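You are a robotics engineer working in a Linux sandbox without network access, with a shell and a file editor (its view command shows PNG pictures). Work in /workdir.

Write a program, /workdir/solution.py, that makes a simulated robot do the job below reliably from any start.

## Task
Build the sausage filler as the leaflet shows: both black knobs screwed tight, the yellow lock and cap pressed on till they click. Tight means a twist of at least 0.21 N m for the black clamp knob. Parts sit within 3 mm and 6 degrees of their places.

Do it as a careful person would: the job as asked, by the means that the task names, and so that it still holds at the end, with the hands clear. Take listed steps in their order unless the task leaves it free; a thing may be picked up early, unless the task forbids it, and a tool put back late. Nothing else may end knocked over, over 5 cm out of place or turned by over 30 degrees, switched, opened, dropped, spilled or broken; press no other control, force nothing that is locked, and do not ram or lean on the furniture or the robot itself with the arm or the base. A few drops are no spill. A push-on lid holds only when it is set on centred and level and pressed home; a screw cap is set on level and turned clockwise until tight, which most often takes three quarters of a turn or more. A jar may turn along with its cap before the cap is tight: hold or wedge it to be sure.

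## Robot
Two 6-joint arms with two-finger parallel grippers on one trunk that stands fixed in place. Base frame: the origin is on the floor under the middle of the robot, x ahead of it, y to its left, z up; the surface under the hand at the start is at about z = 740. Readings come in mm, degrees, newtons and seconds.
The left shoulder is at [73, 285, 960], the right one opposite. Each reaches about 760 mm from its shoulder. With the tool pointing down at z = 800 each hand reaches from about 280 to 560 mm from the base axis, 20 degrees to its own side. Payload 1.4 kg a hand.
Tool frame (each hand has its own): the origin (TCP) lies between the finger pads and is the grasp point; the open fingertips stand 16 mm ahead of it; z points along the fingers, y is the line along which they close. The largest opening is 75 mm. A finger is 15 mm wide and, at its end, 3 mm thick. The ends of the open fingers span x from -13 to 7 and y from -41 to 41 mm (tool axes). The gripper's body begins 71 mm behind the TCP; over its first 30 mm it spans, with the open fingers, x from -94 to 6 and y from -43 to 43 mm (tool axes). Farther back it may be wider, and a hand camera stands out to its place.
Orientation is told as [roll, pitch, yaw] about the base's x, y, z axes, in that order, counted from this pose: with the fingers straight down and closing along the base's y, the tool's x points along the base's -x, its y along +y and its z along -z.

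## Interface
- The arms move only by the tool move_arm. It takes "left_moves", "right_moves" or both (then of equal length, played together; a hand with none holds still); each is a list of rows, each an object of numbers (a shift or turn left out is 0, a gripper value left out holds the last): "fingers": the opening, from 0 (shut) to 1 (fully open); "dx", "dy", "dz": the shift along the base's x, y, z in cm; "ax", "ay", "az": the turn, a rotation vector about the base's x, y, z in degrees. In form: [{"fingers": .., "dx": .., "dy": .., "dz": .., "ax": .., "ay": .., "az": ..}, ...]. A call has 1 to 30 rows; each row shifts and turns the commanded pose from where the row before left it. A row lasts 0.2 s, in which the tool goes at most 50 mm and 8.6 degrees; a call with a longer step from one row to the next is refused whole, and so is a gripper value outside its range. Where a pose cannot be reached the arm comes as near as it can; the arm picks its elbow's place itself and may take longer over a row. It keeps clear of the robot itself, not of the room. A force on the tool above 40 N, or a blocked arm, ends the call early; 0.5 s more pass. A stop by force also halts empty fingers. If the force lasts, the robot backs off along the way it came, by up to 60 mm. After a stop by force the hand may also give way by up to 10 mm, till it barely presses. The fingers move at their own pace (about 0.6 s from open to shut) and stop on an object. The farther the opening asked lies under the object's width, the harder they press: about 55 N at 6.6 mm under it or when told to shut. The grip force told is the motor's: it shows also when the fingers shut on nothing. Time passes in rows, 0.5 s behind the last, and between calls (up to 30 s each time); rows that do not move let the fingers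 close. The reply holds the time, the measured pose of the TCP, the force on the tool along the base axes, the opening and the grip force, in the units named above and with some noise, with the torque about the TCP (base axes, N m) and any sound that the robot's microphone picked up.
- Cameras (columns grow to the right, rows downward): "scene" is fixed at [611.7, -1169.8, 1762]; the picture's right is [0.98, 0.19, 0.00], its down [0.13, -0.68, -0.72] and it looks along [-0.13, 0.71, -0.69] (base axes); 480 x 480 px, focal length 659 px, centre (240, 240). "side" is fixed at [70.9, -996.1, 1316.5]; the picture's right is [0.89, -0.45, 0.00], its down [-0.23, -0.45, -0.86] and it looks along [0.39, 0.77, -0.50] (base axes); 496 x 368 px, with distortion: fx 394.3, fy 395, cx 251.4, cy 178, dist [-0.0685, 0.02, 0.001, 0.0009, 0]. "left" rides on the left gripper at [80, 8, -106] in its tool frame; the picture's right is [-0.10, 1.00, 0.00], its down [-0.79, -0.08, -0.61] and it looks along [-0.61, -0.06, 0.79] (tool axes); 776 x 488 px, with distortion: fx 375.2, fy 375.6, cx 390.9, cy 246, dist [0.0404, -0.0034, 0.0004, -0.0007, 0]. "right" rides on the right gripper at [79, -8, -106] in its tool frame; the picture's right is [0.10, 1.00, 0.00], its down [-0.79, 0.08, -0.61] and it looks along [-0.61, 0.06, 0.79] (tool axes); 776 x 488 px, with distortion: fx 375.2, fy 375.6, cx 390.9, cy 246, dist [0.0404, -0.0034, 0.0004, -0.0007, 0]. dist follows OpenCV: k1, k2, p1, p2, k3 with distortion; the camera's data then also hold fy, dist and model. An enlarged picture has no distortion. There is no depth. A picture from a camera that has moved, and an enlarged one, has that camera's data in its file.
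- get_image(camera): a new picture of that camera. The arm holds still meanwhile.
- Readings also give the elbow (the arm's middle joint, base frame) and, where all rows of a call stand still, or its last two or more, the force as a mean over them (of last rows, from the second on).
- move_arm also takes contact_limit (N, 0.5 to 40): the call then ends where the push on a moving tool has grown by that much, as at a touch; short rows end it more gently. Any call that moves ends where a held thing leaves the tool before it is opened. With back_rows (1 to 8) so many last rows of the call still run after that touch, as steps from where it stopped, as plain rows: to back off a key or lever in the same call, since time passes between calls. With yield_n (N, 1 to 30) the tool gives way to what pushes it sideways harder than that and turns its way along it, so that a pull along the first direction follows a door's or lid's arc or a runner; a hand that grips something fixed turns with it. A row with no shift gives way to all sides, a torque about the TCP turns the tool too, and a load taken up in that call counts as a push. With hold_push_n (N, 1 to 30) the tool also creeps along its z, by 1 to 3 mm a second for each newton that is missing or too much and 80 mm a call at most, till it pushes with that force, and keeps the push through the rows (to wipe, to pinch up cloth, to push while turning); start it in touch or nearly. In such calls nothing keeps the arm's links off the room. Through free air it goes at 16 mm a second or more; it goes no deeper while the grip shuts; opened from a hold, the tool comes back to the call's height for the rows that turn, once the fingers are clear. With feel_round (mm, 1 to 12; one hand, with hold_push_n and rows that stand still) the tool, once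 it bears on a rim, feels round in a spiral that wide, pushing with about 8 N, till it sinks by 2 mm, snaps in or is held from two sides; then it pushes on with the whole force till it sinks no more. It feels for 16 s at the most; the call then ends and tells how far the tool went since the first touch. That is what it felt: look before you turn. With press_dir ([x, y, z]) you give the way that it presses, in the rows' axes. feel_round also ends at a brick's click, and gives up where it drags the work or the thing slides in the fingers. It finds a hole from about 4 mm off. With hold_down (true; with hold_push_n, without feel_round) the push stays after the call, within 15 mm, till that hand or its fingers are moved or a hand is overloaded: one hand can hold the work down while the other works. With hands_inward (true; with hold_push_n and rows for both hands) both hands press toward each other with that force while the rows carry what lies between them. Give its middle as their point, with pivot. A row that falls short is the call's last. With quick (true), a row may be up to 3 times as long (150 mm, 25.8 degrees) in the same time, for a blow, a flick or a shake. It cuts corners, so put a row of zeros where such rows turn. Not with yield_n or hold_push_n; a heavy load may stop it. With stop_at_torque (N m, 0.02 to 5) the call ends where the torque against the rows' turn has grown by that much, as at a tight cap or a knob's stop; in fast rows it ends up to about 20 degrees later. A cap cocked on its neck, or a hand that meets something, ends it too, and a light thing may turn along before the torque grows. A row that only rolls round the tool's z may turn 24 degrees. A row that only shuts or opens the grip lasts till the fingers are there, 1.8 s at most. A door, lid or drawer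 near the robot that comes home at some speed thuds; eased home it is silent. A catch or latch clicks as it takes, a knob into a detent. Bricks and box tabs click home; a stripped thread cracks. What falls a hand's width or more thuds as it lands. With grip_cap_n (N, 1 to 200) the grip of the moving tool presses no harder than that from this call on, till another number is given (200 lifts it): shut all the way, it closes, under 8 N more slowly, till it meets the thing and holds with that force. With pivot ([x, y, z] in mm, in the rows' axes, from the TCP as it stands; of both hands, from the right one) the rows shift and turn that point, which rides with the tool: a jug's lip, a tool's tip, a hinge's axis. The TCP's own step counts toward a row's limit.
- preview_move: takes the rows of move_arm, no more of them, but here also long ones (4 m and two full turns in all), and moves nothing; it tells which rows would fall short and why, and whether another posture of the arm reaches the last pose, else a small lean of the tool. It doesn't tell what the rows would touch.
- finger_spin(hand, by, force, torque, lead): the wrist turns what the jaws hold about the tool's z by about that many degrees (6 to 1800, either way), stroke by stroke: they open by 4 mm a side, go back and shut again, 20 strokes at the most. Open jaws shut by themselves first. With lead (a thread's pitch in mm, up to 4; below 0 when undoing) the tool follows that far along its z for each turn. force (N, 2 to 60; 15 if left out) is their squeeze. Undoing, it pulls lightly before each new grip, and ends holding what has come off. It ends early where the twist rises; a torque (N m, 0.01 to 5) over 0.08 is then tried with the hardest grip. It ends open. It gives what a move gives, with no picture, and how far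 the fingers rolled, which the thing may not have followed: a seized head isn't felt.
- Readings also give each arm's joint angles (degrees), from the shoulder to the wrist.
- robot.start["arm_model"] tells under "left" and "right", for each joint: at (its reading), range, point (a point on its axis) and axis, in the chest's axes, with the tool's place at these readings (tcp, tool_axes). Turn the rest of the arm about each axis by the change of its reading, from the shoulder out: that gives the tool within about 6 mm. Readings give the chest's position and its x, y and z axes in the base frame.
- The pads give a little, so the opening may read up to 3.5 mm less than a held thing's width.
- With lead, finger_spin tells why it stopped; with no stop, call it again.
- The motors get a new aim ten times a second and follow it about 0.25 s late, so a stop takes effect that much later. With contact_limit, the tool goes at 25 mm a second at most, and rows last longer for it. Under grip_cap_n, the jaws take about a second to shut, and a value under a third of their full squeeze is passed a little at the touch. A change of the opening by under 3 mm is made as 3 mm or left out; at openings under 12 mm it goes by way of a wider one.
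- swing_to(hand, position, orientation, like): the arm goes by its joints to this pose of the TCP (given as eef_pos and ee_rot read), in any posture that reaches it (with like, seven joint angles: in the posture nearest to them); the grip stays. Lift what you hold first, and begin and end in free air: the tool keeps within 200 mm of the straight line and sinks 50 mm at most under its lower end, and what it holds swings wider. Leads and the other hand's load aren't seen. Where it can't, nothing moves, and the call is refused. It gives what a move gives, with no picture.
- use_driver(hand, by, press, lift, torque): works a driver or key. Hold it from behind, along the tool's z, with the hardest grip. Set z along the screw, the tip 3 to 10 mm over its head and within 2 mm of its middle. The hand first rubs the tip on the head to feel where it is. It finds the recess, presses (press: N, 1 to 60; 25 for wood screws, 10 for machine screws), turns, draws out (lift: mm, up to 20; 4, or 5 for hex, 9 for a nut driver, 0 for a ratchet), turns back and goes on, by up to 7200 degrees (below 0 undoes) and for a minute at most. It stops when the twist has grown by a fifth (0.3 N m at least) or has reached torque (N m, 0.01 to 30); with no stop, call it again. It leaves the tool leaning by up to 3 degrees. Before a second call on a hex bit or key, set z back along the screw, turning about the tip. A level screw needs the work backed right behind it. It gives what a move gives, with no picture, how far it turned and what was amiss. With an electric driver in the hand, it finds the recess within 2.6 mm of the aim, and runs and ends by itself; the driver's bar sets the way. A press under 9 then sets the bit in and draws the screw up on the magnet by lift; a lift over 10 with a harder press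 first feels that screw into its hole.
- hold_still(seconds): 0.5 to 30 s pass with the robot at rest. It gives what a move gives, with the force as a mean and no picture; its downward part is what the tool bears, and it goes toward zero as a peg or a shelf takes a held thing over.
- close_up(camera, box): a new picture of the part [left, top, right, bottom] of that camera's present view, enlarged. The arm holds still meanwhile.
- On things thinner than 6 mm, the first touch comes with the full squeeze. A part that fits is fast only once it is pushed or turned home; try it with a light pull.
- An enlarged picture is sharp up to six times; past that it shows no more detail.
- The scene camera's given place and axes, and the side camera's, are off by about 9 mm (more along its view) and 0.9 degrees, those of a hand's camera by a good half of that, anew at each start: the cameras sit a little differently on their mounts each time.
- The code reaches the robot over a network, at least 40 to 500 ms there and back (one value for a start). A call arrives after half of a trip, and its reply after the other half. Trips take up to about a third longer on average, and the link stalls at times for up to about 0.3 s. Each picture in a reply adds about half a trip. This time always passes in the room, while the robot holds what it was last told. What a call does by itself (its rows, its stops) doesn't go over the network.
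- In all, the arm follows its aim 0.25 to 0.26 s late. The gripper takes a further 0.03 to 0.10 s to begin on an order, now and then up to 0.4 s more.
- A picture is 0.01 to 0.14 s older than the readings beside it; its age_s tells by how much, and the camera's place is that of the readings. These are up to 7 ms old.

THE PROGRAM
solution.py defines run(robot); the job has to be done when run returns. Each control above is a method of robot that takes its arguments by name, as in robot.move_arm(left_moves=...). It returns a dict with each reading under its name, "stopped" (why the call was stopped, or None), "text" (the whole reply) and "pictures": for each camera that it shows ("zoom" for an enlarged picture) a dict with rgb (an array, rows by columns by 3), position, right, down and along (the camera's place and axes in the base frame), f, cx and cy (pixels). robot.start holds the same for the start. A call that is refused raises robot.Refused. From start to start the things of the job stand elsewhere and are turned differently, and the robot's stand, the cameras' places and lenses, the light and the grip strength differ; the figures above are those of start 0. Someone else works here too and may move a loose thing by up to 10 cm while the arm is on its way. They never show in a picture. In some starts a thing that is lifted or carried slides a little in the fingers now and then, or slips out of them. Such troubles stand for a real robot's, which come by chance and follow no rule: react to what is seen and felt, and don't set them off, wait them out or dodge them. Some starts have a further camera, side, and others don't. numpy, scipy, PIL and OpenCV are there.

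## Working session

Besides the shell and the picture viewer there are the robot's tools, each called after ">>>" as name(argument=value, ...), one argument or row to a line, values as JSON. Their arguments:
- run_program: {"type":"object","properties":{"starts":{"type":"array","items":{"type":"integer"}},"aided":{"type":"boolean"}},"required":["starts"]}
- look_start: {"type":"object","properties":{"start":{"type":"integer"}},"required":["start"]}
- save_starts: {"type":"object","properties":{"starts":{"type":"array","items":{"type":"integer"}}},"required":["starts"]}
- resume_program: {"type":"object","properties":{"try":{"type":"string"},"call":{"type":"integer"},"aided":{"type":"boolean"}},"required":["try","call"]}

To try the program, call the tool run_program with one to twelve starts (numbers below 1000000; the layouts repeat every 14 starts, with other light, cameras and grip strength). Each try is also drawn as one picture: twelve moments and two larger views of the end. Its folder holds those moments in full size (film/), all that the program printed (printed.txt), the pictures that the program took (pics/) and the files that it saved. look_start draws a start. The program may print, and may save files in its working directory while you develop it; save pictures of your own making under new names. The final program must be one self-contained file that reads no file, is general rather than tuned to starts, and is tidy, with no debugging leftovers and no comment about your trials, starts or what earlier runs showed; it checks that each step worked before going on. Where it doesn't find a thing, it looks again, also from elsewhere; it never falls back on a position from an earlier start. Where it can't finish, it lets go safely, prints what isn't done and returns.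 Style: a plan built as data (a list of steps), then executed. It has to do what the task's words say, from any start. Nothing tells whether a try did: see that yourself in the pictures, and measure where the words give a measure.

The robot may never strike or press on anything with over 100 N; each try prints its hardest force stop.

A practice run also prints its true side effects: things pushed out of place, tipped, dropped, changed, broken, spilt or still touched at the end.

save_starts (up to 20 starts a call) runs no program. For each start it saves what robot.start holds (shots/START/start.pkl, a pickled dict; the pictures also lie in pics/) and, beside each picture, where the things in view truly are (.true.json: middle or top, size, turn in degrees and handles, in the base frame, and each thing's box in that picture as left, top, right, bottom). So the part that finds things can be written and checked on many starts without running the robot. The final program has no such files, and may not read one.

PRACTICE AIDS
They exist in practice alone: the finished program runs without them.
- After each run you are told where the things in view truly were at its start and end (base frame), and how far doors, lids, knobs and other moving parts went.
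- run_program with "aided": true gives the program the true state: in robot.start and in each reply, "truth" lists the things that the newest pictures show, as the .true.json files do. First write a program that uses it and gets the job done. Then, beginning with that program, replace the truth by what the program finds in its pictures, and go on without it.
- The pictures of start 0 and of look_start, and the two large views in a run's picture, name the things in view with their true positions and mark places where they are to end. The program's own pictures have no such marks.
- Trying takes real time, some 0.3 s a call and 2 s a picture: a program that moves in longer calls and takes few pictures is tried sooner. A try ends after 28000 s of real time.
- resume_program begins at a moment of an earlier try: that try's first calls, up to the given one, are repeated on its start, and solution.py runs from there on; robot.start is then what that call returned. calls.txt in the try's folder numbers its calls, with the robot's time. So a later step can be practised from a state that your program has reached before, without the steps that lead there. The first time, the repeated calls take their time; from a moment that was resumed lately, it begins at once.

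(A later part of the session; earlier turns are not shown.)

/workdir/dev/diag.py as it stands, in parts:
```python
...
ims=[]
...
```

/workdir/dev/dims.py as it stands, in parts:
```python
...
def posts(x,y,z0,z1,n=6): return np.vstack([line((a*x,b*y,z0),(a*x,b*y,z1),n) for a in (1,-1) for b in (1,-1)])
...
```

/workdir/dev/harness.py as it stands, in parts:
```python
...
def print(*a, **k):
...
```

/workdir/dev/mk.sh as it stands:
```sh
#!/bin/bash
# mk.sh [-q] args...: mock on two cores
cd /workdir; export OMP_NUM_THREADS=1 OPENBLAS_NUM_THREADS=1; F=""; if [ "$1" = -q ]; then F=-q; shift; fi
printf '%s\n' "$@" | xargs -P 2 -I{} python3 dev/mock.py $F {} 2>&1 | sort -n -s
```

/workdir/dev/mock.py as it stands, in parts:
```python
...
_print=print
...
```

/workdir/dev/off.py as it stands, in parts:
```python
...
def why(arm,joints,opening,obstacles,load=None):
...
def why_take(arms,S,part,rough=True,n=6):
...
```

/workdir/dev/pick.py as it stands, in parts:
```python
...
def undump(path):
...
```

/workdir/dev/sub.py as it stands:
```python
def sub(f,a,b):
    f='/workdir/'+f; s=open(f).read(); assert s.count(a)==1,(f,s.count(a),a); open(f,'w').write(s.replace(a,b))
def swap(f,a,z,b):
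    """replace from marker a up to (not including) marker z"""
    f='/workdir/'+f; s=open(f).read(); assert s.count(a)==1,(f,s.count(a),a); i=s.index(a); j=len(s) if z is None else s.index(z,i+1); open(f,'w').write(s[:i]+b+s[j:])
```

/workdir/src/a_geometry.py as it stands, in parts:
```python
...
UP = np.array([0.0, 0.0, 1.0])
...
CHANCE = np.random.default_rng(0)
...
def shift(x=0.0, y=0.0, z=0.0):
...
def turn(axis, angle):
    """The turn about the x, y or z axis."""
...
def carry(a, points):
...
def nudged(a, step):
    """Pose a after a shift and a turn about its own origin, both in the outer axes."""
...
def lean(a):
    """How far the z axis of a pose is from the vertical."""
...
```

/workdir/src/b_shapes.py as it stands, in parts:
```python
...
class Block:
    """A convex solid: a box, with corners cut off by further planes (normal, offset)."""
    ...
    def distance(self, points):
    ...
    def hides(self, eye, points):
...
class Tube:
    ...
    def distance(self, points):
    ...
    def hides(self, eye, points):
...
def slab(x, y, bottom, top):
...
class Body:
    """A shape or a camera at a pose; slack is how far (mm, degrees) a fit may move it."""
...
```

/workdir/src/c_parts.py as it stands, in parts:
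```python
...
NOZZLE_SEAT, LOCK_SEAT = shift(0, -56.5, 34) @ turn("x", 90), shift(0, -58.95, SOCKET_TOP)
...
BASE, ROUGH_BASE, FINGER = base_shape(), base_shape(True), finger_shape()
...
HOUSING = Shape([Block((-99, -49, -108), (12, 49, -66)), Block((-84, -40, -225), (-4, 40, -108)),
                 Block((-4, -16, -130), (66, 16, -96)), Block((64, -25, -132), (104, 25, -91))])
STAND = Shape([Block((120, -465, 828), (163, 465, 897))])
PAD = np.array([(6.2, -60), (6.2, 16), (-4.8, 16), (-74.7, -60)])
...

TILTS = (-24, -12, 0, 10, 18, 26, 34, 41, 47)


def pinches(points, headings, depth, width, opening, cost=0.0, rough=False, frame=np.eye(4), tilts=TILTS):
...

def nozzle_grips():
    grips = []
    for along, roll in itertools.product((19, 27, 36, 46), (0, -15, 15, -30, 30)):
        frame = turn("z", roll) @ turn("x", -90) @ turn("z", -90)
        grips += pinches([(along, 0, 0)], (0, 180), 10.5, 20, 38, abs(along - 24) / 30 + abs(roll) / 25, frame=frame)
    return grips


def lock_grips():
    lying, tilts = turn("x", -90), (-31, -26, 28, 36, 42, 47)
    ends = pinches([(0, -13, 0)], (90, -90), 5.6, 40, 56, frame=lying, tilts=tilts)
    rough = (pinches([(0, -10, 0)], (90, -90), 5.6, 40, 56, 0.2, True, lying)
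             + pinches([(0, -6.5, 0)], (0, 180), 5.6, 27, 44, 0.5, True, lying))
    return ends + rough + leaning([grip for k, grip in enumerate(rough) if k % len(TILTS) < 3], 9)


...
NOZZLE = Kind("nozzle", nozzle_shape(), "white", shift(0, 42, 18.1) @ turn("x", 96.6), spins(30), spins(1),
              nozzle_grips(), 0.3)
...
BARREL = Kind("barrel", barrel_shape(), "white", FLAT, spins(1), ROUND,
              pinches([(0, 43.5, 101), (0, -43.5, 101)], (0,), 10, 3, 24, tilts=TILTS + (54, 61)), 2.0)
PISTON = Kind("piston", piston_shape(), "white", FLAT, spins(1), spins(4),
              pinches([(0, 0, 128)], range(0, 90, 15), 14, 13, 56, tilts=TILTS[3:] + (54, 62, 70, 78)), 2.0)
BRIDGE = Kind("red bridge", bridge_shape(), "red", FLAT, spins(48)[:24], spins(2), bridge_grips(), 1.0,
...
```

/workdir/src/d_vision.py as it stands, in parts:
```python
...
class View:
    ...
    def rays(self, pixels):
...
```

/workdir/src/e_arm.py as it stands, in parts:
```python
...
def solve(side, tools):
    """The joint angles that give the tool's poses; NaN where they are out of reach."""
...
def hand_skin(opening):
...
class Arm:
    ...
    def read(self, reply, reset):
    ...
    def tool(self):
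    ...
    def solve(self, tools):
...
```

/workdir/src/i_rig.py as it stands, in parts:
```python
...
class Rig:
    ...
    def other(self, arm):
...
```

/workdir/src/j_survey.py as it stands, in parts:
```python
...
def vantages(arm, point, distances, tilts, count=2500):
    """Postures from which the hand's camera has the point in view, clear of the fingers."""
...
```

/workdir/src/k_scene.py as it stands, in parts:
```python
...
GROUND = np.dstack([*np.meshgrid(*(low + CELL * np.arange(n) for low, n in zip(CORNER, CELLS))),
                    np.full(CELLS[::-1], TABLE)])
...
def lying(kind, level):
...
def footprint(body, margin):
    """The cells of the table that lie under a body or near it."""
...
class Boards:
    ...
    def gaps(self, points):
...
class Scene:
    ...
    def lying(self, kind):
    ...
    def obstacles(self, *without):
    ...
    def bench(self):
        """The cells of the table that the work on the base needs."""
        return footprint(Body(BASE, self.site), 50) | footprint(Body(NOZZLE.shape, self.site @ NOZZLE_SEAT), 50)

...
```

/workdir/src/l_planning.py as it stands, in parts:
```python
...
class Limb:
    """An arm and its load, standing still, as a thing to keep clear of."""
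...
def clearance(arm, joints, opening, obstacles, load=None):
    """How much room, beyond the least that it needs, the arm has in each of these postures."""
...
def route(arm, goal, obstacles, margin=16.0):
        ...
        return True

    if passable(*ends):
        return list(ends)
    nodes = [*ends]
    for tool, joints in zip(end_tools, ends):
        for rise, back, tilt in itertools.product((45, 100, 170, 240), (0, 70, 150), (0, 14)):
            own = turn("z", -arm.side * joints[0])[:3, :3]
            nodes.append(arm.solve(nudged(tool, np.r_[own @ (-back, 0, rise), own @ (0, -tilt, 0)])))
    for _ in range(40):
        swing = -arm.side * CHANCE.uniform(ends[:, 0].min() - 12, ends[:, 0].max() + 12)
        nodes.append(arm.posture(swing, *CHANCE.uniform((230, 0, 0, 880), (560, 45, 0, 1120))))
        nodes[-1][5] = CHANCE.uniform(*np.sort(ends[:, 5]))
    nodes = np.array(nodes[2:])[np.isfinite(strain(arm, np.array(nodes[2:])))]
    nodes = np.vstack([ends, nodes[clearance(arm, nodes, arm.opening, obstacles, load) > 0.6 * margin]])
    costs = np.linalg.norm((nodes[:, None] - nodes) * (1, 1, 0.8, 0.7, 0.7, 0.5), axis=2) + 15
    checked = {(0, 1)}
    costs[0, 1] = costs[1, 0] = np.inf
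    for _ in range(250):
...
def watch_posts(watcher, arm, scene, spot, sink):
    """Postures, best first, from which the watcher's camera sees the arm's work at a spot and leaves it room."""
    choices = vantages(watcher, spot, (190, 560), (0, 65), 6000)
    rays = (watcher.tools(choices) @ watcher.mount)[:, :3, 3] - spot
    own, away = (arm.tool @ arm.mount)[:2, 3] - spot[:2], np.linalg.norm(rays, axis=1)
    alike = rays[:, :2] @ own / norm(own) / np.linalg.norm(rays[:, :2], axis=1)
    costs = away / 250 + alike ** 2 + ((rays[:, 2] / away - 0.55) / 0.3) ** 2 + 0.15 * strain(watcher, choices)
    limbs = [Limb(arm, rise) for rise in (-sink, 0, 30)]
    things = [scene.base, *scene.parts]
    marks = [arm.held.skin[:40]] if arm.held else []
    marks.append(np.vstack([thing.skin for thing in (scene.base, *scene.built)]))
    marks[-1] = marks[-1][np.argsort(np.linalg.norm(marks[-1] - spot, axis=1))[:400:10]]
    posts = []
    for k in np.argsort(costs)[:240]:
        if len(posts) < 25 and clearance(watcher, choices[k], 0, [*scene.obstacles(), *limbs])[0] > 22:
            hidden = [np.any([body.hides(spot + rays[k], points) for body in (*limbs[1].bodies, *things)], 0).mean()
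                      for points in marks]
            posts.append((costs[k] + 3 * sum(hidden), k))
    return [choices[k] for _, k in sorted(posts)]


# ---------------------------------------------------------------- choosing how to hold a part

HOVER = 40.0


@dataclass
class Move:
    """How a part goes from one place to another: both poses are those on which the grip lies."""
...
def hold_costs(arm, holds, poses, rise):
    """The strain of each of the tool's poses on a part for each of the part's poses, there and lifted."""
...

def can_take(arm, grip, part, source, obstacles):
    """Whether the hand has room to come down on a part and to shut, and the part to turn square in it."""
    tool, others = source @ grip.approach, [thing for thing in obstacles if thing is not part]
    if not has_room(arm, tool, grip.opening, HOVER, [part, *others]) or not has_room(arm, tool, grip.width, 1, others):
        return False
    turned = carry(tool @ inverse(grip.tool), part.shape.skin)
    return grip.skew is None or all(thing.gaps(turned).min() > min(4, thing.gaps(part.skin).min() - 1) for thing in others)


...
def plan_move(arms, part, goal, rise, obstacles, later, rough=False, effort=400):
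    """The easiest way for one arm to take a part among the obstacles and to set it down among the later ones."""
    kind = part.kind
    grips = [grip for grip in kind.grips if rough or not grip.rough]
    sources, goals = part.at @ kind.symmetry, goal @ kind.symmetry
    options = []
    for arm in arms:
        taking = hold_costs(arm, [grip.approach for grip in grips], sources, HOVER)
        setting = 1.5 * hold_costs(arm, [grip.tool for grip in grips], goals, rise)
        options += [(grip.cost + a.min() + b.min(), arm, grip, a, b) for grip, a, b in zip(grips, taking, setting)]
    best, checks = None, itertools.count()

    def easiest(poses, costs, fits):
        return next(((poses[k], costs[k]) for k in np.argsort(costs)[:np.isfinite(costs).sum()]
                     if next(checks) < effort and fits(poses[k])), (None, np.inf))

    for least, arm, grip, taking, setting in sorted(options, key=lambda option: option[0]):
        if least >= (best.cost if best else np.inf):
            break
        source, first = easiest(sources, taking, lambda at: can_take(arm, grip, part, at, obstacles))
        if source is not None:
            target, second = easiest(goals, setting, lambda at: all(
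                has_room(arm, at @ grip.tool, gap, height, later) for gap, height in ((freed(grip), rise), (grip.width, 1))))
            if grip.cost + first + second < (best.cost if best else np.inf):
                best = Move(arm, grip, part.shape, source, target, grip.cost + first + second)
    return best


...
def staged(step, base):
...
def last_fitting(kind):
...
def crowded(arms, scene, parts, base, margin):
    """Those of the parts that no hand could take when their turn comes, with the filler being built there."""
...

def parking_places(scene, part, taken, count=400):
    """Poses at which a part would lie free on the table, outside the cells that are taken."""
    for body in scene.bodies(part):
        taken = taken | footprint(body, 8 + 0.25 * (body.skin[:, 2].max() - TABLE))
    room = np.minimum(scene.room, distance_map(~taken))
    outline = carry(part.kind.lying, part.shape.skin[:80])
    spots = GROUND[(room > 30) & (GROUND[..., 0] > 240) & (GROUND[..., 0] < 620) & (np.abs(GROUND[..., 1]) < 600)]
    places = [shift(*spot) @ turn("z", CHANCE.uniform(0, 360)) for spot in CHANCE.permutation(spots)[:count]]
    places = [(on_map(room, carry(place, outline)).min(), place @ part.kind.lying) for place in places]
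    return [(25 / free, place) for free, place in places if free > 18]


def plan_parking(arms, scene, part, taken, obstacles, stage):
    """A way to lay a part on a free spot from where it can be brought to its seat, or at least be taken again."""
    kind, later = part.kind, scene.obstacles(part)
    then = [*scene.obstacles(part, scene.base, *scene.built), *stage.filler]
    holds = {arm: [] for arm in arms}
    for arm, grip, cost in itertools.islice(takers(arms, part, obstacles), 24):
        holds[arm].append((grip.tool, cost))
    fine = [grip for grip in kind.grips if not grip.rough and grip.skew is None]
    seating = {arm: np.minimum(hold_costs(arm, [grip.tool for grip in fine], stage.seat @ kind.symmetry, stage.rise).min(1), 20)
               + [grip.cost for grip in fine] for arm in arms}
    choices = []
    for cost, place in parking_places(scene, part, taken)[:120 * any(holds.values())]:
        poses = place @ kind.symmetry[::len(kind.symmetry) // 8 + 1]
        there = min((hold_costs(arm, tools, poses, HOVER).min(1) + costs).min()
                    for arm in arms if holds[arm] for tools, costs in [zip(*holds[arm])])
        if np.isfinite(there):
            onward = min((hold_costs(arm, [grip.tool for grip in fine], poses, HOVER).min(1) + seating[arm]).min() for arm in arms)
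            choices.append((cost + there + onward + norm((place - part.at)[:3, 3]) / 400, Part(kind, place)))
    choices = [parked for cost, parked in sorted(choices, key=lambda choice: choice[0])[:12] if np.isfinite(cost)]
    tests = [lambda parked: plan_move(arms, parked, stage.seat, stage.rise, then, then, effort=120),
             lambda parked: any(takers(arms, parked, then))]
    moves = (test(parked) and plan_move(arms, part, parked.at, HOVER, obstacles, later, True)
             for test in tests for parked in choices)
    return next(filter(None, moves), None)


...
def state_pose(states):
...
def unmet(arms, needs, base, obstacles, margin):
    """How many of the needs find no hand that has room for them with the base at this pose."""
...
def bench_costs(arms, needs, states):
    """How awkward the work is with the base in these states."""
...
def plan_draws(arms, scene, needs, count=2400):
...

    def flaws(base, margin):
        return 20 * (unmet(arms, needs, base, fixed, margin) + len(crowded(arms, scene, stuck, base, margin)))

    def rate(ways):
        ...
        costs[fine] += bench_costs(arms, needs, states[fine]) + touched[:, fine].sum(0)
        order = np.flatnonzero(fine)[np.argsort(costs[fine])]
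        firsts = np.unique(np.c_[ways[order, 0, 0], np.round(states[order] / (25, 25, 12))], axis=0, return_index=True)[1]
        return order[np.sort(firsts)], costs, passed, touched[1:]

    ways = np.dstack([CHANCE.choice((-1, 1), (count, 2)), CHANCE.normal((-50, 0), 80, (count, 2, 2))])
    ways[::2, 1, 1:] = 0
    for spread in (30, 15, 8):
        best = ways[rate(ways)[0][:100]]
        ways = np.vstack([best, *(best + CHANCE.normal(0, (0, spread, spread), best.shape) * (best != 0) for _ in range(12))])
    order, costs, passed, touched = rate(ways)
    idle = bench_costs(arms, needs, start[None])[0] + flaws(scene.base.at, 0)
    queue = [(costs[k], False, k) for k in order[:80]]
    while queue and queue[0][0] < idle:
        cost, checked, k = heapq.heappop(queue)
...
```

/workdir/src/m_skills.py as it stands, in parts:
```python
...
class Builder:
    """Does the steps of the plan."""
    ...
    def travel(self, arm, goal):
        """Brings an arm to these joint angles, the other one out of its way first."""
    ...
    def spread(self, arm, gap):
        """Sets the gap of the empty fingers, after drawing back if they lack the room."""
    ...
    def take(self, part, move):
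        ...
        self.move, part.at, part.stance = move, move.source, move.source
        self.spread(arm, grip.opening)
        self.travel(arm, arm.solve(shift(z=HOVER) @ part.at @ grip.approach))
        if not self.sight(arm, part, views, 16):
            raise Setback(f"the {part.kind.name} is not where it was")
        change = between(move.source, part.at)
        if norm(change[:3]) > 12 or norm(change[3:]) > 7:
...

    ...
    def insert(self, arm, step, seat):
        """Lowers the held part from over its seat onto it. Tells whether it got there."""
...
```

View /tmp/m.png

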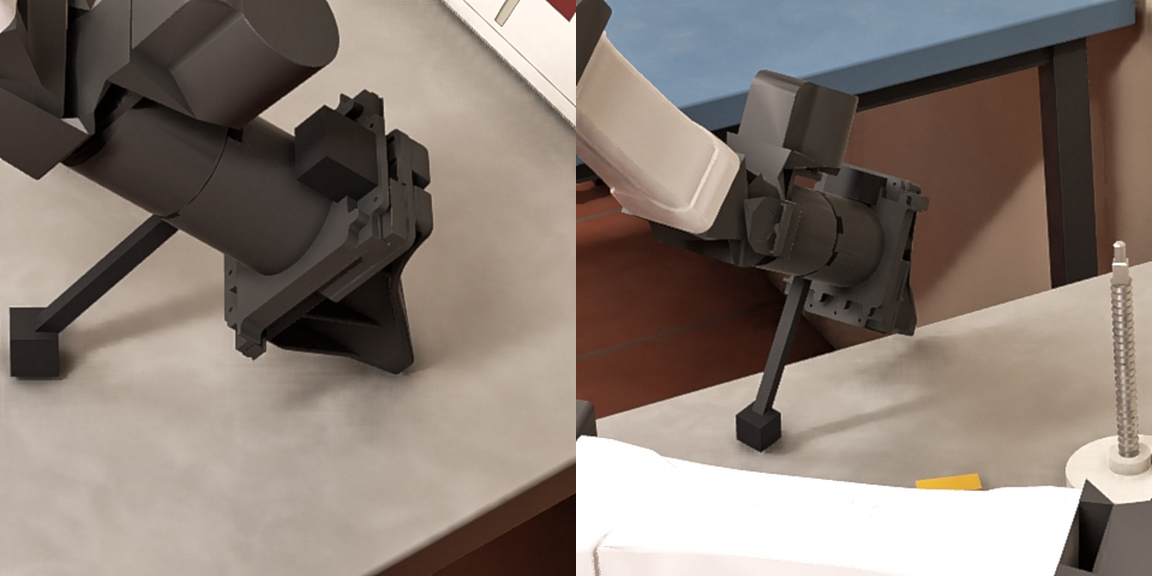

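```bash
cd /workdir && sed -n 1,32p src/b_shapes.py; sed -n 95,128p src/b_shapes.py
```

```text
# ---------------------------------------------------------------- solids

def spaced(low, high, step=6.5):
    return np.linspace(low, high, int(np.ceil((high - low) / step)) + 1)


class Block:
    """A convex solid: a box, with corners cut off by further planes (normal, offset)."""

    def __init__(self, low, high, cuts=()):
        self.low, self.high = np.array(low, float), np.array(high, float)
        planes = [(*n, d) for n, d in zip(np.eye(3), self.high)]
        planes += [(*-n, -d) for n, d in zip(np.eye(3), self.low)]
        planes += [np.array(cut) / norm(cut[:3]) for cut in cuts]
        planes = np.array(planes, float)
        self.normals, self.offsets = planes[:, :3], planes[:, 3]

    def distance(self, points):
        return (points @ self.normals.T - self.offsets).max(-1)

    def skin(self, step=6.5):
        grid = np.stack(np.meshgrid(*map(spaced, self.low, self.high, [step] * 3)), -1).reshape(-1, 3)
        return grid[np.abs(self.distance(grid)) < 1e-6]

    def hides(self, eye, points):
        rate = (points - eye) @ self.normals.T
        rate[np.abs(rate) < 1e-9] = 1e-9
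        t = (self.offsets - self.normals @ eye) / rate
        enter = np.where(rate < 0, t, 0).max(1)
        leave = np.where(rate > 0, t, 1).min(1)
        return (leave - enter) * np.linalg.norm(points - eye, axis=1) > 0.6

class Shape:
    """Solids, sharp edges and round walls (x, y, bottom, top, lower radius, upper radius)."""

    def __init__(self, solids, edges=(), walls=()):
        self.solids, self.walls = solids, walls
        self.edges = np.vstack(edges) if len(edges) else np.zeros((0, 9))
        self.low = np.min([s.low for s in solids], 0)
        self.high = np.max([s.high for s in solids], 0)
        self.middle, self.reach = (self.low + self.high) / 2, norm(self.high - self.low) / 2

    def skin(self):
        points = np.vstack([s.skin() for s in self.solids])
        return np.random.default_rng(0).permutation(points[self.distance(points) > -0.5])

    def distance(self, points):
        return np.min([s.distance(points) for s in self.solids], 0)

    def hides(self, eye, points):
        return np.any([s.hides(eye, points) for s in self.solids], 0)

    def contours(self, eye):
        """The sharp edges and the outlines of the round walls as seen from the eye."""
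        found = [self.edges[((eye - self.edges[:, :3]) * self.edges[:, 6:]).sum(1) >= 0]]
        for x, y, bottom, top, lower, upper in self.walls:
            away = eye[:2] - (x, y)
            slope = (upper - lower) / (top - bottom)
            ratio = (lower + slope * (eye[2] - bottom)) / max(norm(away), 1e-6)
            if abs(ratio) < 0.95:
                for a in np.arctan2(away[1], away[0]) + np.arccos(ratio) * np.array([1, -1]):
                    c, s = np.cos(a), np.sin(a)
                    found.append(line((x + lower * c, y + lower * s, bottom), (x + upper * c, y + upper * s, top)))
        return np.vstack(found)
```

```bash
cd /workdir && python3 - <<'E'
exec(open('dev/sub.py').read())
L='src/l_planning.py'; M='src/m_skills.py'; K='src/k_scene.py'; C='src/c_parts.py'
sub('src/b_shapes.py','''        return grid[np.abs(self.distance(grid)) < 1e-6]''','''        beyond = grid @ self.normals.T - self.offsets
        grid -= np.maximum(beyond.max(1), 0)[:, None] * self.normals[beyond.argmax(1)]
        return grid[np.abs(self.distance(grid)) < 1e-6]''')
sub(C,'Block((64, -25, -132), (104, 25, -91))])','Block((64, -22, -124), (96, 22, -90), [(0.8, 0, 0.6, 13)])])')
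sub(C,'34, 41, 47)\n','34, 41, 47, 53)\n')
sub(C,'TILTS + (54, 61)','TILTS + (61,)')
sub(C,'TILTS[3:] + (54, 62, 70, 78)','TILTS[3:] + (62, 70, 78)')
sub(C,'(-31, -26, 28, 36, 42, 47)','(-31, -26, 28, 36, 42, 47, 53)')
# hemmed in
sub(L,'''def can_take(''','''def hemmed_in(tool, opening, obstacles):
    """Whether the hand could not rise from this pose straight up into free air."""
    points = (carry(tool, hand_skin(opening)[::3]) + np.outer(range(60, 241, 30), UP)[:, None]).reshape(-1, 3)
    return min(thing.gaps(points).min() for thing in obstacles) < 8


def can_take(''')
sub(L,'''        if source is not None:
            target, second''','''        if source is not None:
            first += 2 * hemmed_in(source @ grip.approach, grip.opening, obstacles)
            target, second''')
sub(L,'''            nodes.append(arm.solve(nudged(tool, np.r_[own @ (-back, 0, rise), own @ (0, -tilt, 0)])))
''','''            nodes.append(arm.solve(nudged(tool, np.r_[own @ (-back, 0, rise), own @ (0, -tilt, 0)])))
        nodes += [arm.solve(nudged(tool, step)) for step in CHANCE.normal((0, 0, 50, 0, 0, 0), (55, 55, 45, 10, 10, 15), (30, 6))]
''')
# parking
sub(L,'8 + 0.25 * (body.skin','8 + 0.15 * (body.skin')
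sub(L,'(GROUND[..., 0] < 620)','(GROUND[..., 0] < 660)')
sub(L,'taken, count=400):','taken, count=900):')
sub(L,'[:120 * any(holds.values())]','[:250 * any(holds.values())]')
sub(K,'footprint(Body(BASE, self.site), 50) | footprint(Body(NOZZLE.shape, self.site @ NOZZLE_SEAT), 50)','footprint(Body(BASE, self.site), 40) | footprint(Body(NOZZLE.shape, self.site @ NOZZLE_SEAT), 40)')
# carrying costs in the choice of the site
sub(L,'''@dataclass
class Draw:''','''def carrying_costs(arms, parts):
    """Gives a function that tells, for a pose of the base, how awkward it is to bring the parts to their seats."""
    grips = {part: [grip for grip in part.kind.grips if not grip.rough] for part in parts}
    taking = {(arm, part): hold_costs(arm, [grip.approach for grip in grips[part]], part.at @ part.kind.symmetry, HOVER).min(1)
              + [grip.cost for grip in grips[part]] for arm in arms for part in parts}

    def cost(part, base):
        stage, holds = staged(last_fitting(part.kind), base), [grip.tool for grip in grips[part]]
        seats = stage.seat @ part.kind.symmetry[::len(part.kind.symmetry) // 12 + 1]
        direct = min((taking[arm, part] + 1.5 * hold_costs(arm, holds, seats, stage.rise).min(1)).min() for arm in arms)
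        return min(direct, 7 + part.shape.reach / 8)

    return lambda base: sum(cost(part, base) for part in parts) / 2


@dataclass
class Draw:''')
sub(L,'''    def flaws(base, margin):
        return 20 * (unmet(arms, needs, base, fixed, margin) + len(crowded(arms, scene, stuck, base, margin)))
''','''    carrying = carrying_costs(arms, scene.loose)

    def flaws(base, margin):
        return 20 * (unmet(arms, needs, base, fixed, margin) + len(crowded(arms, scene, stuck, base, margin)))
''')
sub(L,'''    idle = bench_costs(arms, needs, start[None])[0] + flaws(scene.base.at, 0)
    queue = [(costs[k], False, k) for k in order[:80]]
''','''    idle = bench_costs(arms, needs, start[None])[0] + carrying(scene.base.at) + flaws(scene.base.at, 0)
    queue = sorted((costs[k] + carrying(state_pose(passed[-1, k])), False, k) for k in order[:70])
''')
sub(L,'''[0][:100]]''','''[0][:120]]''')
sub(M,'''        self.spread(arm, grip.opening)
        self.travel(arm, arm.solve(shift(z=HOVER) @ part.at @ grip.approach))
''','''        self.spread(arm, grip.opening)
        grip.cost += 1
        self.travel(arm, arm.solve(shift(z=HOVER) @ part.at @ grip.approach))
        grip.cost -= 1
''')
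E
dev/mk.sh 0 1 2 3 4 5 6 7 8 9 10 11 12 13 | cut -c1-600
```

```text
0 OK cpu 49 sim 874: park lock(r 1.6), park cap(r 1.3), pull r 166, @(383,-44|-25), nozzle r33>26 c3.6, lock r26>64 c3.9, ring l0>0 c2.3, NOWATCH, barrel l34>34 c3.3, piston l34>34 c3.4, bridge r18>18 c4.3, washer r18>18 c1.8, washer r18>18 c1.4, knob r18>18 c1.8, turn r170, knob r26>26 c2.8, turn l205, wheel r18>18 c2.2, cap r18>18 c1.7
1 OK cpu 49 sim 967: park knob(r 1.3), park lock(l 1.7), pull l 69, @(595,-21|139), pull r 274, @(391,75|84), park nozzle(l 3.9), nozzle l3>10 c2.4, lock l26>64 c3.4, ring l10>10 c1.7, barrel l47>47 c4.9, piston l34>34 c3.5, bridge r47>47 c9.4, washer l18>18 c2.3, washer r18>18 c1.7, knob l26>26 c2.7, turn l205, knob r18>18 c2.0, turn r205, wheel r26>26 c3.7, cap r26>26 c2.6
2 OK cpu 43 sim 904: park knob(r 7.2), nozzle r16>15 c3.0, park lock(l 2.0), lock r36>54 c4.6, ring l34>34 c3.9, barrel r47>47 c4.4, piston r53>53 c5.5, bridge r10>10 c2.2, washer r18>18 c1.5, washer r12>12 c6.7, knob r18>18 c1.6, turn r205, knob r18>18 c1.9, turn r205, wheel r18>18 c1.5, cap r18>18 c1.6
3 OK cpu 46 sim 897: pull r 74, @(443,-164|-82), pull r 24, @(431,-154|-86), nozzle r41>34 c4.1, park lock(l 3.8), lock l26>64 c7.2, ring r41>41 c4.5, barrel r26>26 c2.7, piston r26>26 c2.7, bridge r26>26 c5.0, washer r18>18 c1.4, washer r18>18 c2.8, knob r18>18 c2.0, turn r205, knob r26>26 c3.0, turn r205, wheel r18>18 c2.2, cap r18>18 c1.5
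4 OK cpu 50 sim 1012: park knob(l 1.3), park lock(r 2.9), park nozzle(l 1.4), park washer(l 1.7), park cap(r 1.3), park washer(r 1.2), pull l 271, @(430,60|-17), pull l 38, @(416,88|-5), nozzle l3>10 c2.1, NOWATCH, lock r26>64 c5.0, ring l0>0 c1.8, NOWATCH, barrel l26>26 c2.4, piston l47>47 c5.6, bridge r47>47 c9.8, NOWATCH, washer l26>26 c2.2, washer r26>26 c2.2, NOWATCH, knob l26>26 c2.0, turn l155, knob r26>26 c2.4, NOWATCH, turn l205, wheel r34>34 c4.4, cap l18>18 c2.3
5 OK cpu 41 sim 1012: park barrel(l 1.5), pull l 62, @(594,212|-120), pull l 274, @(422,331|-52), park nozzle(r 2.3), nozzle l17>10 c2.8, lock r26>64 c6.6, ring l0>0 c2.9, barrel l18>18 c1.4, piston l26>26 c1.6, bridge l34>34 c5.3, washer l26>26 c2.6, park washer(r 3.2), washer l18>18 c1.4, knob l18>18 c1.6, turn l205, knob l18>18 c1.6, turn l205, park wheel(r 3.0), wheel l18>18 c1.9, cap l53>53 c5.6
6 OK cpu 56 sim 906: park knob(r 1.3), park nozzle(r 1.4), park washer(r 1.3), pull r 255, @(393,-61|40), nozzle r7>0 c2.2, park lock(l 2.1), lock l26>64 c3.4, ring l10>10 c2.0, barrel l18>18 c2.5, NOWATCH, piston l34>34 c2.5, bridge r18>18 c2.6, washer r18>18 c2.0, washer r18>18 c1.3, knob r26>26 c2.0, turn r155, knob r18>18 c1.3, turn r205, wheel r18>18 c1.6, cap r18>18 c1.9
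7 OK cpu 49 sim 952: pull r 73, @(466,-112|172), pull r 93, @(432,-166|148), nozzle l50>43 c9.9, park lock(r 2.0), lock r26>64 c4.3, ring r34>34 c3.6, barrel r47>47 c5.2, park piston(l 8.4), piston l53>53 c5.1, bridge r18>18 c3.3, washer r18>18 c1.3, washer r34>34 c3.8, knob r26>26 c2.5, turn r205, knob r47>47 c5.1, turn r205, wheel r18>18 c2.3, cap r18>18 c1.5
8 OK cpu 54 sim 960: park nozzle(r 1.5), park washer(r 1.3), park washer(l 1.3), park lock(l 2.1), pull r 255, @(354,-35|46), nozzle r3>10 c2.4, lock l26>64 c3.3, ring l10>10 c1.6, barrel l53>53 c5.8, piston l26>26 c2.2, bridge r18>18 c2.6, washer l18>18 c1.8, washer r18>18 c1.2, knob r26>26 c2.0, turn l185, knob r18>18 c2.3, turn r205, wheel r18>18 c1.7, cap r26>26 c2.4
9 OK cpu 47 sim 1015: park knob(r 1.1), park cap(r 1.2), park lock(l 2.1), park barrel(r 3.8), park nozzle(r 2.0), park washer(r 1.9), pull l 82, @(628,-57|-65), pull l 273, @(417,-109|1), nozzle r17>10 c2.4, lock l26>64 c5.6, ring l18>18 c3.2, barrel r18>18 c1.6, piston l41>41 c4.6, bridge r34>34 c5.3, washer r18>18 c2.2, washer r18>18 c1.6, knob r18>18 c1.9, turn r165, knob r18>18 c1.7, turn r205, wheel r18>18 c1.9, cap r18>18 c1.6
10 OK cpu 47 sim 1013: park knob(r 1.2), park cap(l 1.3), pull r 199, @(377,25|35), park nozzle(l 7.4), nozzle l3>10 c3.4, park lock(l 4.2), lock l26>64 c3.6, ring l10>10 c1.5, barrel l18>18 c1.9, piston l62>62 c7.3, bridge r34>34 c6.2, washer r26>26 c2.5, washer r18>18 c1.8, knob r26>26 c2.5, turn l185, knob r18>18 c1.5, turn l205, wheel r26>26 c4.6, cap l18>18 c1.7
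11 OK cpu 37 sim 945: park knob(r 2.5), pull r 36, @(446,-248|-96), nozzle r17>10 c3.2, park lock(l 3.2), lock l26>64 c7.5, ring r26>26 c2.7, barrel r41>41 c4.0, piston r26>26 c2.0, bridge r12>12 c4.4, washer r18>18 c2.0, washer r10>10 c3.1, knob r18>18 c1.4, turn r205, park knob(r 5.1), knob r18>18 c1.6, turn r205, wheel r18>18 c2.5, cap r18>18 c1.5
12 FAIL fit part (nozzle) cpu 21 sim 64: park barrel(r 1.3), pull r 165, @(414,-157|-43), !! THE NOZZLE CANNOT BE MOVED.
13 OK cpu 42 sim 881: park knob(r 1.2), park washer(r 1.2), pull r 200, @(421,-57|41), nozzle l27>34 c5.4, park lock(l 2.4), lock l26>64 c3.9, ring l10>10 c2.4, barrel l26>26 c3.1, piston l34>34 c4.3, bridge r26>26 c4.5, washer r26>26 c2.2, washer r10>10 c1.4, knob r26>26 c2.2, turn r145, knob r18>18 c1.3, turn r205, wheel r18>18 c2.1, cap r18>18 c1.7
```

```bash
cd /workdir && export OMP_NUM_THREADS=1 OPENBLAS_NUM_THREADS=1; python3 dev/diag.py 12; cat > /tmp/a.py <<'E'
exec(open('dev/off.py').read()); exec(open('dev/pick.py').read())
arms,S=undump('dev/scene12.pkl'); S.planned=None
p=S.lying(NOZZLE)[0]
print([p.kind.name for p in crowded(arms,S,S.loose,S.base.at,0)], why_take(arms,S,p), S.base.at[:2,3])
arm=arms[1]; H=hold_costs(arm,[g.approach for g in NOZZLE.grips],p.at[None],HOVER)[:,0]
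for g,h in zip(NOZZLE.grips,H):
    if np.isfinite(h):
        T=p.at@g.tool; J=arm.solve(T); print('%.1f'%h,'tilt %.0f'%(180-lean(T)),g.tool[:3,3].round(),J.round(),why(arm,J,g.opening,S.obstacles()),'|',why(arm,J,g.opening,S.obstacles(S.base)))
print(p.at[:3,3],p.at[:3,2])
E
python3 /tmp/a.py
```

```text
12 nozzle [ 712. -100.  753.] yaw 99 r [765, 682]
  take [(('right', 'BASE'), 11), (('right', 'nozzle'), 1)]
  seat [(('right', 'BASE'), 107), (('left', 'BASE'), 79), (('right', 'ok', 49), 10), (('right', 'ok', 54), 7), (('right', 'ok', 37), 6), (('right', 'ok', 43), 6), (('right', 'ok', 39), 6)]
[] [(('right', 'BASE'), 11)] [ 520.79 -152.2 ]
2.9 tilt 46 [ 0.  4. 14.] [19. 77. 43. 15. 97.  7.] BASE -25.5 at [  96.    0. -124.] | nozzle -0.5 at [ -1.  19. -16.]
3.1 tilt 48 [ 1.  4. 14.] [ 22.  81.  35.  20. 109.  -3.] BASE -27.4 at [  96.  -22. -113.] | nozzle -1.9 at [  6. -19. -10.]
2.8 tilt 48 [-1.  4. 14.] [15. 75. 49. 10. 86. 16.] BASE -28.3 at [  96.  -11. -124.] | nozzle -1.9 at [  6.  19. -10.]
3.1 tilt 48 [-2.  4. 14.] [11. 81. 37. 18. 72. 24.] BASE -28.7 at link11 | nozzle -3.0 at [  6.  19. -10.]
2.9 tilt 52 [-2.  4. 14.] [12. 74. 53.  3. 75. 27.] BASE -32.8 at link11 | nozzle -3.1 at [  6.  19. -10.]
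3.1 tilt 46 [ 0.  4. 22.] [19. 81. 35. 19. 97.  7.] BASE -26.4 at [  96.    0. -124.] | nozzle -1.1 at [  6.  19. -23.]
3.0 tilt 48 [-1.  4. 22.] [15. 78. 42. 13. 86. 16.] BASE -27.9 at [  96.  -11. -124.] | nozzle -2.0 at [  6.  19. -16.]
3.1 tilt 52 [-2.  4. 22.] [12. 77. 47.  5. 75. 27.] BASE -31.5 at link11 | table -3.3 at [  6. -22.  16.]
3.4 tilt 48 [-1.  4. 31.] [15. 83. 33. 18. 85. 16.] BASE -26.8 at [  96.  -11. -124.] | table -0.1 at [  6. -22.  16.]
3.3 tilt 52 [-2.  4. 31.] [12. 81. 40.  9. 75. 26.] BASE -28.9 at link10 | table -4.3 at [  6. -22.  16.]
4.2 tilt 52 [-2.  4. 41.] [12. 88. 26. 16. 75. 26.] BASE -33.0 at link10 | table -5.5 at [  6. -22.  16.]
[ 667.99 -107.28  757.9 ] [ 0.98  0.15 -0.12]
```

```bash
cd /workdir && python3 - <<'E'
exec(open('dev/sub.py').read())
C='src/c_parts.py'
sub(C,'''        grips += pinches([(along, 0, 0)], (0, 180), 10.5, 20, 38, abs(along - 24) / 30 + abs(roll) / 25, frame=frame)
    return grips''','''        grips += pinches([(along, 0, 0)], (0, 180), 10.5, 20, 38, abs(along - 24) / 30 + abs(roll) / 25,
                         frame=frame, tilts=TILTS + (60,))
    blade = np.array([(x, 12, z) for x, z in np.vstack([np.linspace(a, b, 30) for a, b in zip(PAD, PAD[1:])])])
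    flange = slab(17.8, 18, 0, 4.8)
    return [grip for grip in grips if flange.distance(carry(grip.tool, np.vstack([blade, blade * (1, -1, 1)]))).min() > 2.5]''')
E
export OMP_NUM_THREADS=1 OPENBLAS_NUM_THREADS=1; python3 /tmp/a.py | cut -c1-150; dev/mk.sh 12 12:1 | cut -c1-600
cat > /tmp/b.py <<'E'
import sys; sys.argv=['x']
exec(open('dev/mock.py').read().split("for arg in [a for")[0])
_w=Builder.watch
def watch(s,arm,spot,sink):
    _w(s,arm,spot,sink)
    if not s.watcher:
        w=s.rig.other(arm); P=carry(s.scene.base.at,spot); posts=watch_posts(w,arm,s.scene,P,sink); ch=vantages(w,P,(190,560),(0,65),6000)
        limbs=[Limb(arm,r) for r in (-sink,0,30)]; c=np.array([clearance(w,q,0,[*s.scene.obstacles(),*limbs])[0] for q in ch])
        _print('NOWATCH',arm.held.kind.name,'posts',len(posts),'choices',len(ch),'clear',(c>22).sum(),(c>8).sum())
Builder.watch=watch
sys.argv=['x','-q','0','4','6']
exec("for arg in [a for"+open('dev/mock.py').read().split("for arg in [a for")[1])
E
python3 /tmp/b.py
```

```text
[] [(('right', 'BASE'), 1)] [ 520.79 -152.2 ]
4.2 tilt 52 [-2.  4. 41.] [12. 88. 26. 16. 75. 26.] BASE -33.0 at link10 | table -5.5 at [  6. -22.  16.]
[ 667.99 -107.28  757.9 ] [ 0.98  0.15 -0.12]
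12 FAIL fit part (nozzle) cpu 11 sim 64: park barrel(r 1.4), pull r 165, @(416,-164|-42), !! THE NOZZLE CANNOT BE MOVED.
12:1 FAIL fit part (nozzle) cpu 15 sim 122: park barrel(r 1.8), park washer(r 1.7), pull r 136, @(461,-109|167), pull r 168, @(364,-173|120), !! THE NOZZLE CANNOT BE MOVED.
NOWATCH blue ring posts 1 choices 1681 clear 273 375
0 OK cpu 60 sim 875: @(390,-68|-29), NOWATCH, 2 parks
NOWATCH nozzle posts 0 choices 1685 clear 278 356
NOWATCH blue ring posts 0 choices 1615 clear 394 490
NOWATCH red bridge posts 0 choices 789 clear 61 88
4 OK cpu 81 sim 1026: @(430,57|-16), @(417,82|-6), NOWATCH, NOWATCH, NOWATCH, 6 parks
NOWATCH barrel posts 0 choices 1764 clear 131 197
6 OK cpu 67 sim 907: @(393,-61|40), NOWATCH, 4 parks
```

```bash
cd /workdir && python3 - <<'E'
exec(open('dev/sub.py').read())
C='src/c_parts.py'; L='src/l_planning.py'
swap(C,'def nozzle_grips','def lock_grips','''def nozzle_grips():
    """Grips on the tube that keep clear of the flange, and rough ones on the flange's edges."""
    grips, lying, flange = [], turn("x", -90) @ turn("z", -90), slab(17.8, 18, 0, 4.8)
    for along, roll in itertools.product((19, 27, 36, 46), (0, -15, 15, -30, 30)):
        cost = abs(along - 24) / 30 + abs(roll) / 25
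        grips += pinches([(along, 0, 0)], (0, 180), 10.5, 20, 38, cost, frame=turn("z", roll) @ lying)
    rim = np.vstack([np.linspace(a, b, 30) for a, b in zip(PAD, PAD[1:])])
    pads = np.vstack([np.insert(rim, 1, y, axis=1) for y in (-12, 12)])
    grips = [grip for grip in grips if flange.distance(carry(grip.tool, pads)).min() > 2.5]
    return grips + pinches([(2.4, 0, 4)], (0, 180), 10, 35.6, 52, 2, True, lying, TILTS + (60,))


''')
swap(L,'''    posts = []
    for k in np.argsort(costs)[:240]:''','''

# ---------------------------------------------------------------- choosing how to hold''','''    posts = []
    for some in np.array_split(np.argsort(costs), len(costs) // 60 + 1):
        if len(posts) < 25 and len(some):
            for k in some[clearance(watcher, choices[some], 0, [*scene.obstacles(), *limbs]) > 22][:15]:
                hidden = [np.any([body.hides(spot + rays[k], points) for body in (*limbs[1].bodies, *things)], 0).mean()
                          for points in marks]
                posts.append((costs[k] + 3 * sum(hidden), k))
    return [choices[k] for _, k in sorted(posts)]
''')
E
dev/mk.sh -q 12 4 0 12:1 1:1 2:1 3:1 4:1 5:1 6:1 7:1 8:1 9:1 10:1 | cut -c1-400
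```

```text
0 OK cpu 60 sim 892: @(383,-44|-25), 2 parks
1:1 OK cpu 62 sim 1014: @(595,23|-159), @(426,81|168), @(420,75|177), @(415,78|166), @(407,97|171), 3 parks
2:1 OK cpu 59 sim 923: @(417,-171|-41), 2 parks
3:1 OK cpu 53 sim 910: @(366,-117|150), 2 parks
4 OK cpu 63 sim 1059: @(430,60|-17), @(416,88|-5), !! THERE IS NO FREE WAY FOR THE LEFT HAND., 6 parks
4:1 OK cpu 57 sim 987: @(419,75|6), 4 parks
5:1 OK cpu 36 sim 978: @(405,379|129), 4 parks
6:1 OK cpu 57 sim 945: @(470,170|-86), @(461,168|-95), 2 parks
7:1 FAIL fit part (nozzle) cpu 9 sim 36: @(400,-113|72), !! THE NOZZLE CANNOT BE MOVED., 0 parks
8:1 OK cpu 52 sim 931: @(382,-80|15), 3 parks
9:1 OK cpu 45 sim 952: @(435,-87|29), 5 parks
10:1 OK cpu 65 sim 945: @(366,-30|-7), 3 parks
12 OK cpu 49 sim 1035: @(412,-186|-38), 6 parks
12:1 FAIL fit part (nozzle) cpu 17 sim 132: @(442,-110|167), @(371,-173|126), !! THE NOZZLE CANNOT BE MOVED., 2 parks
```

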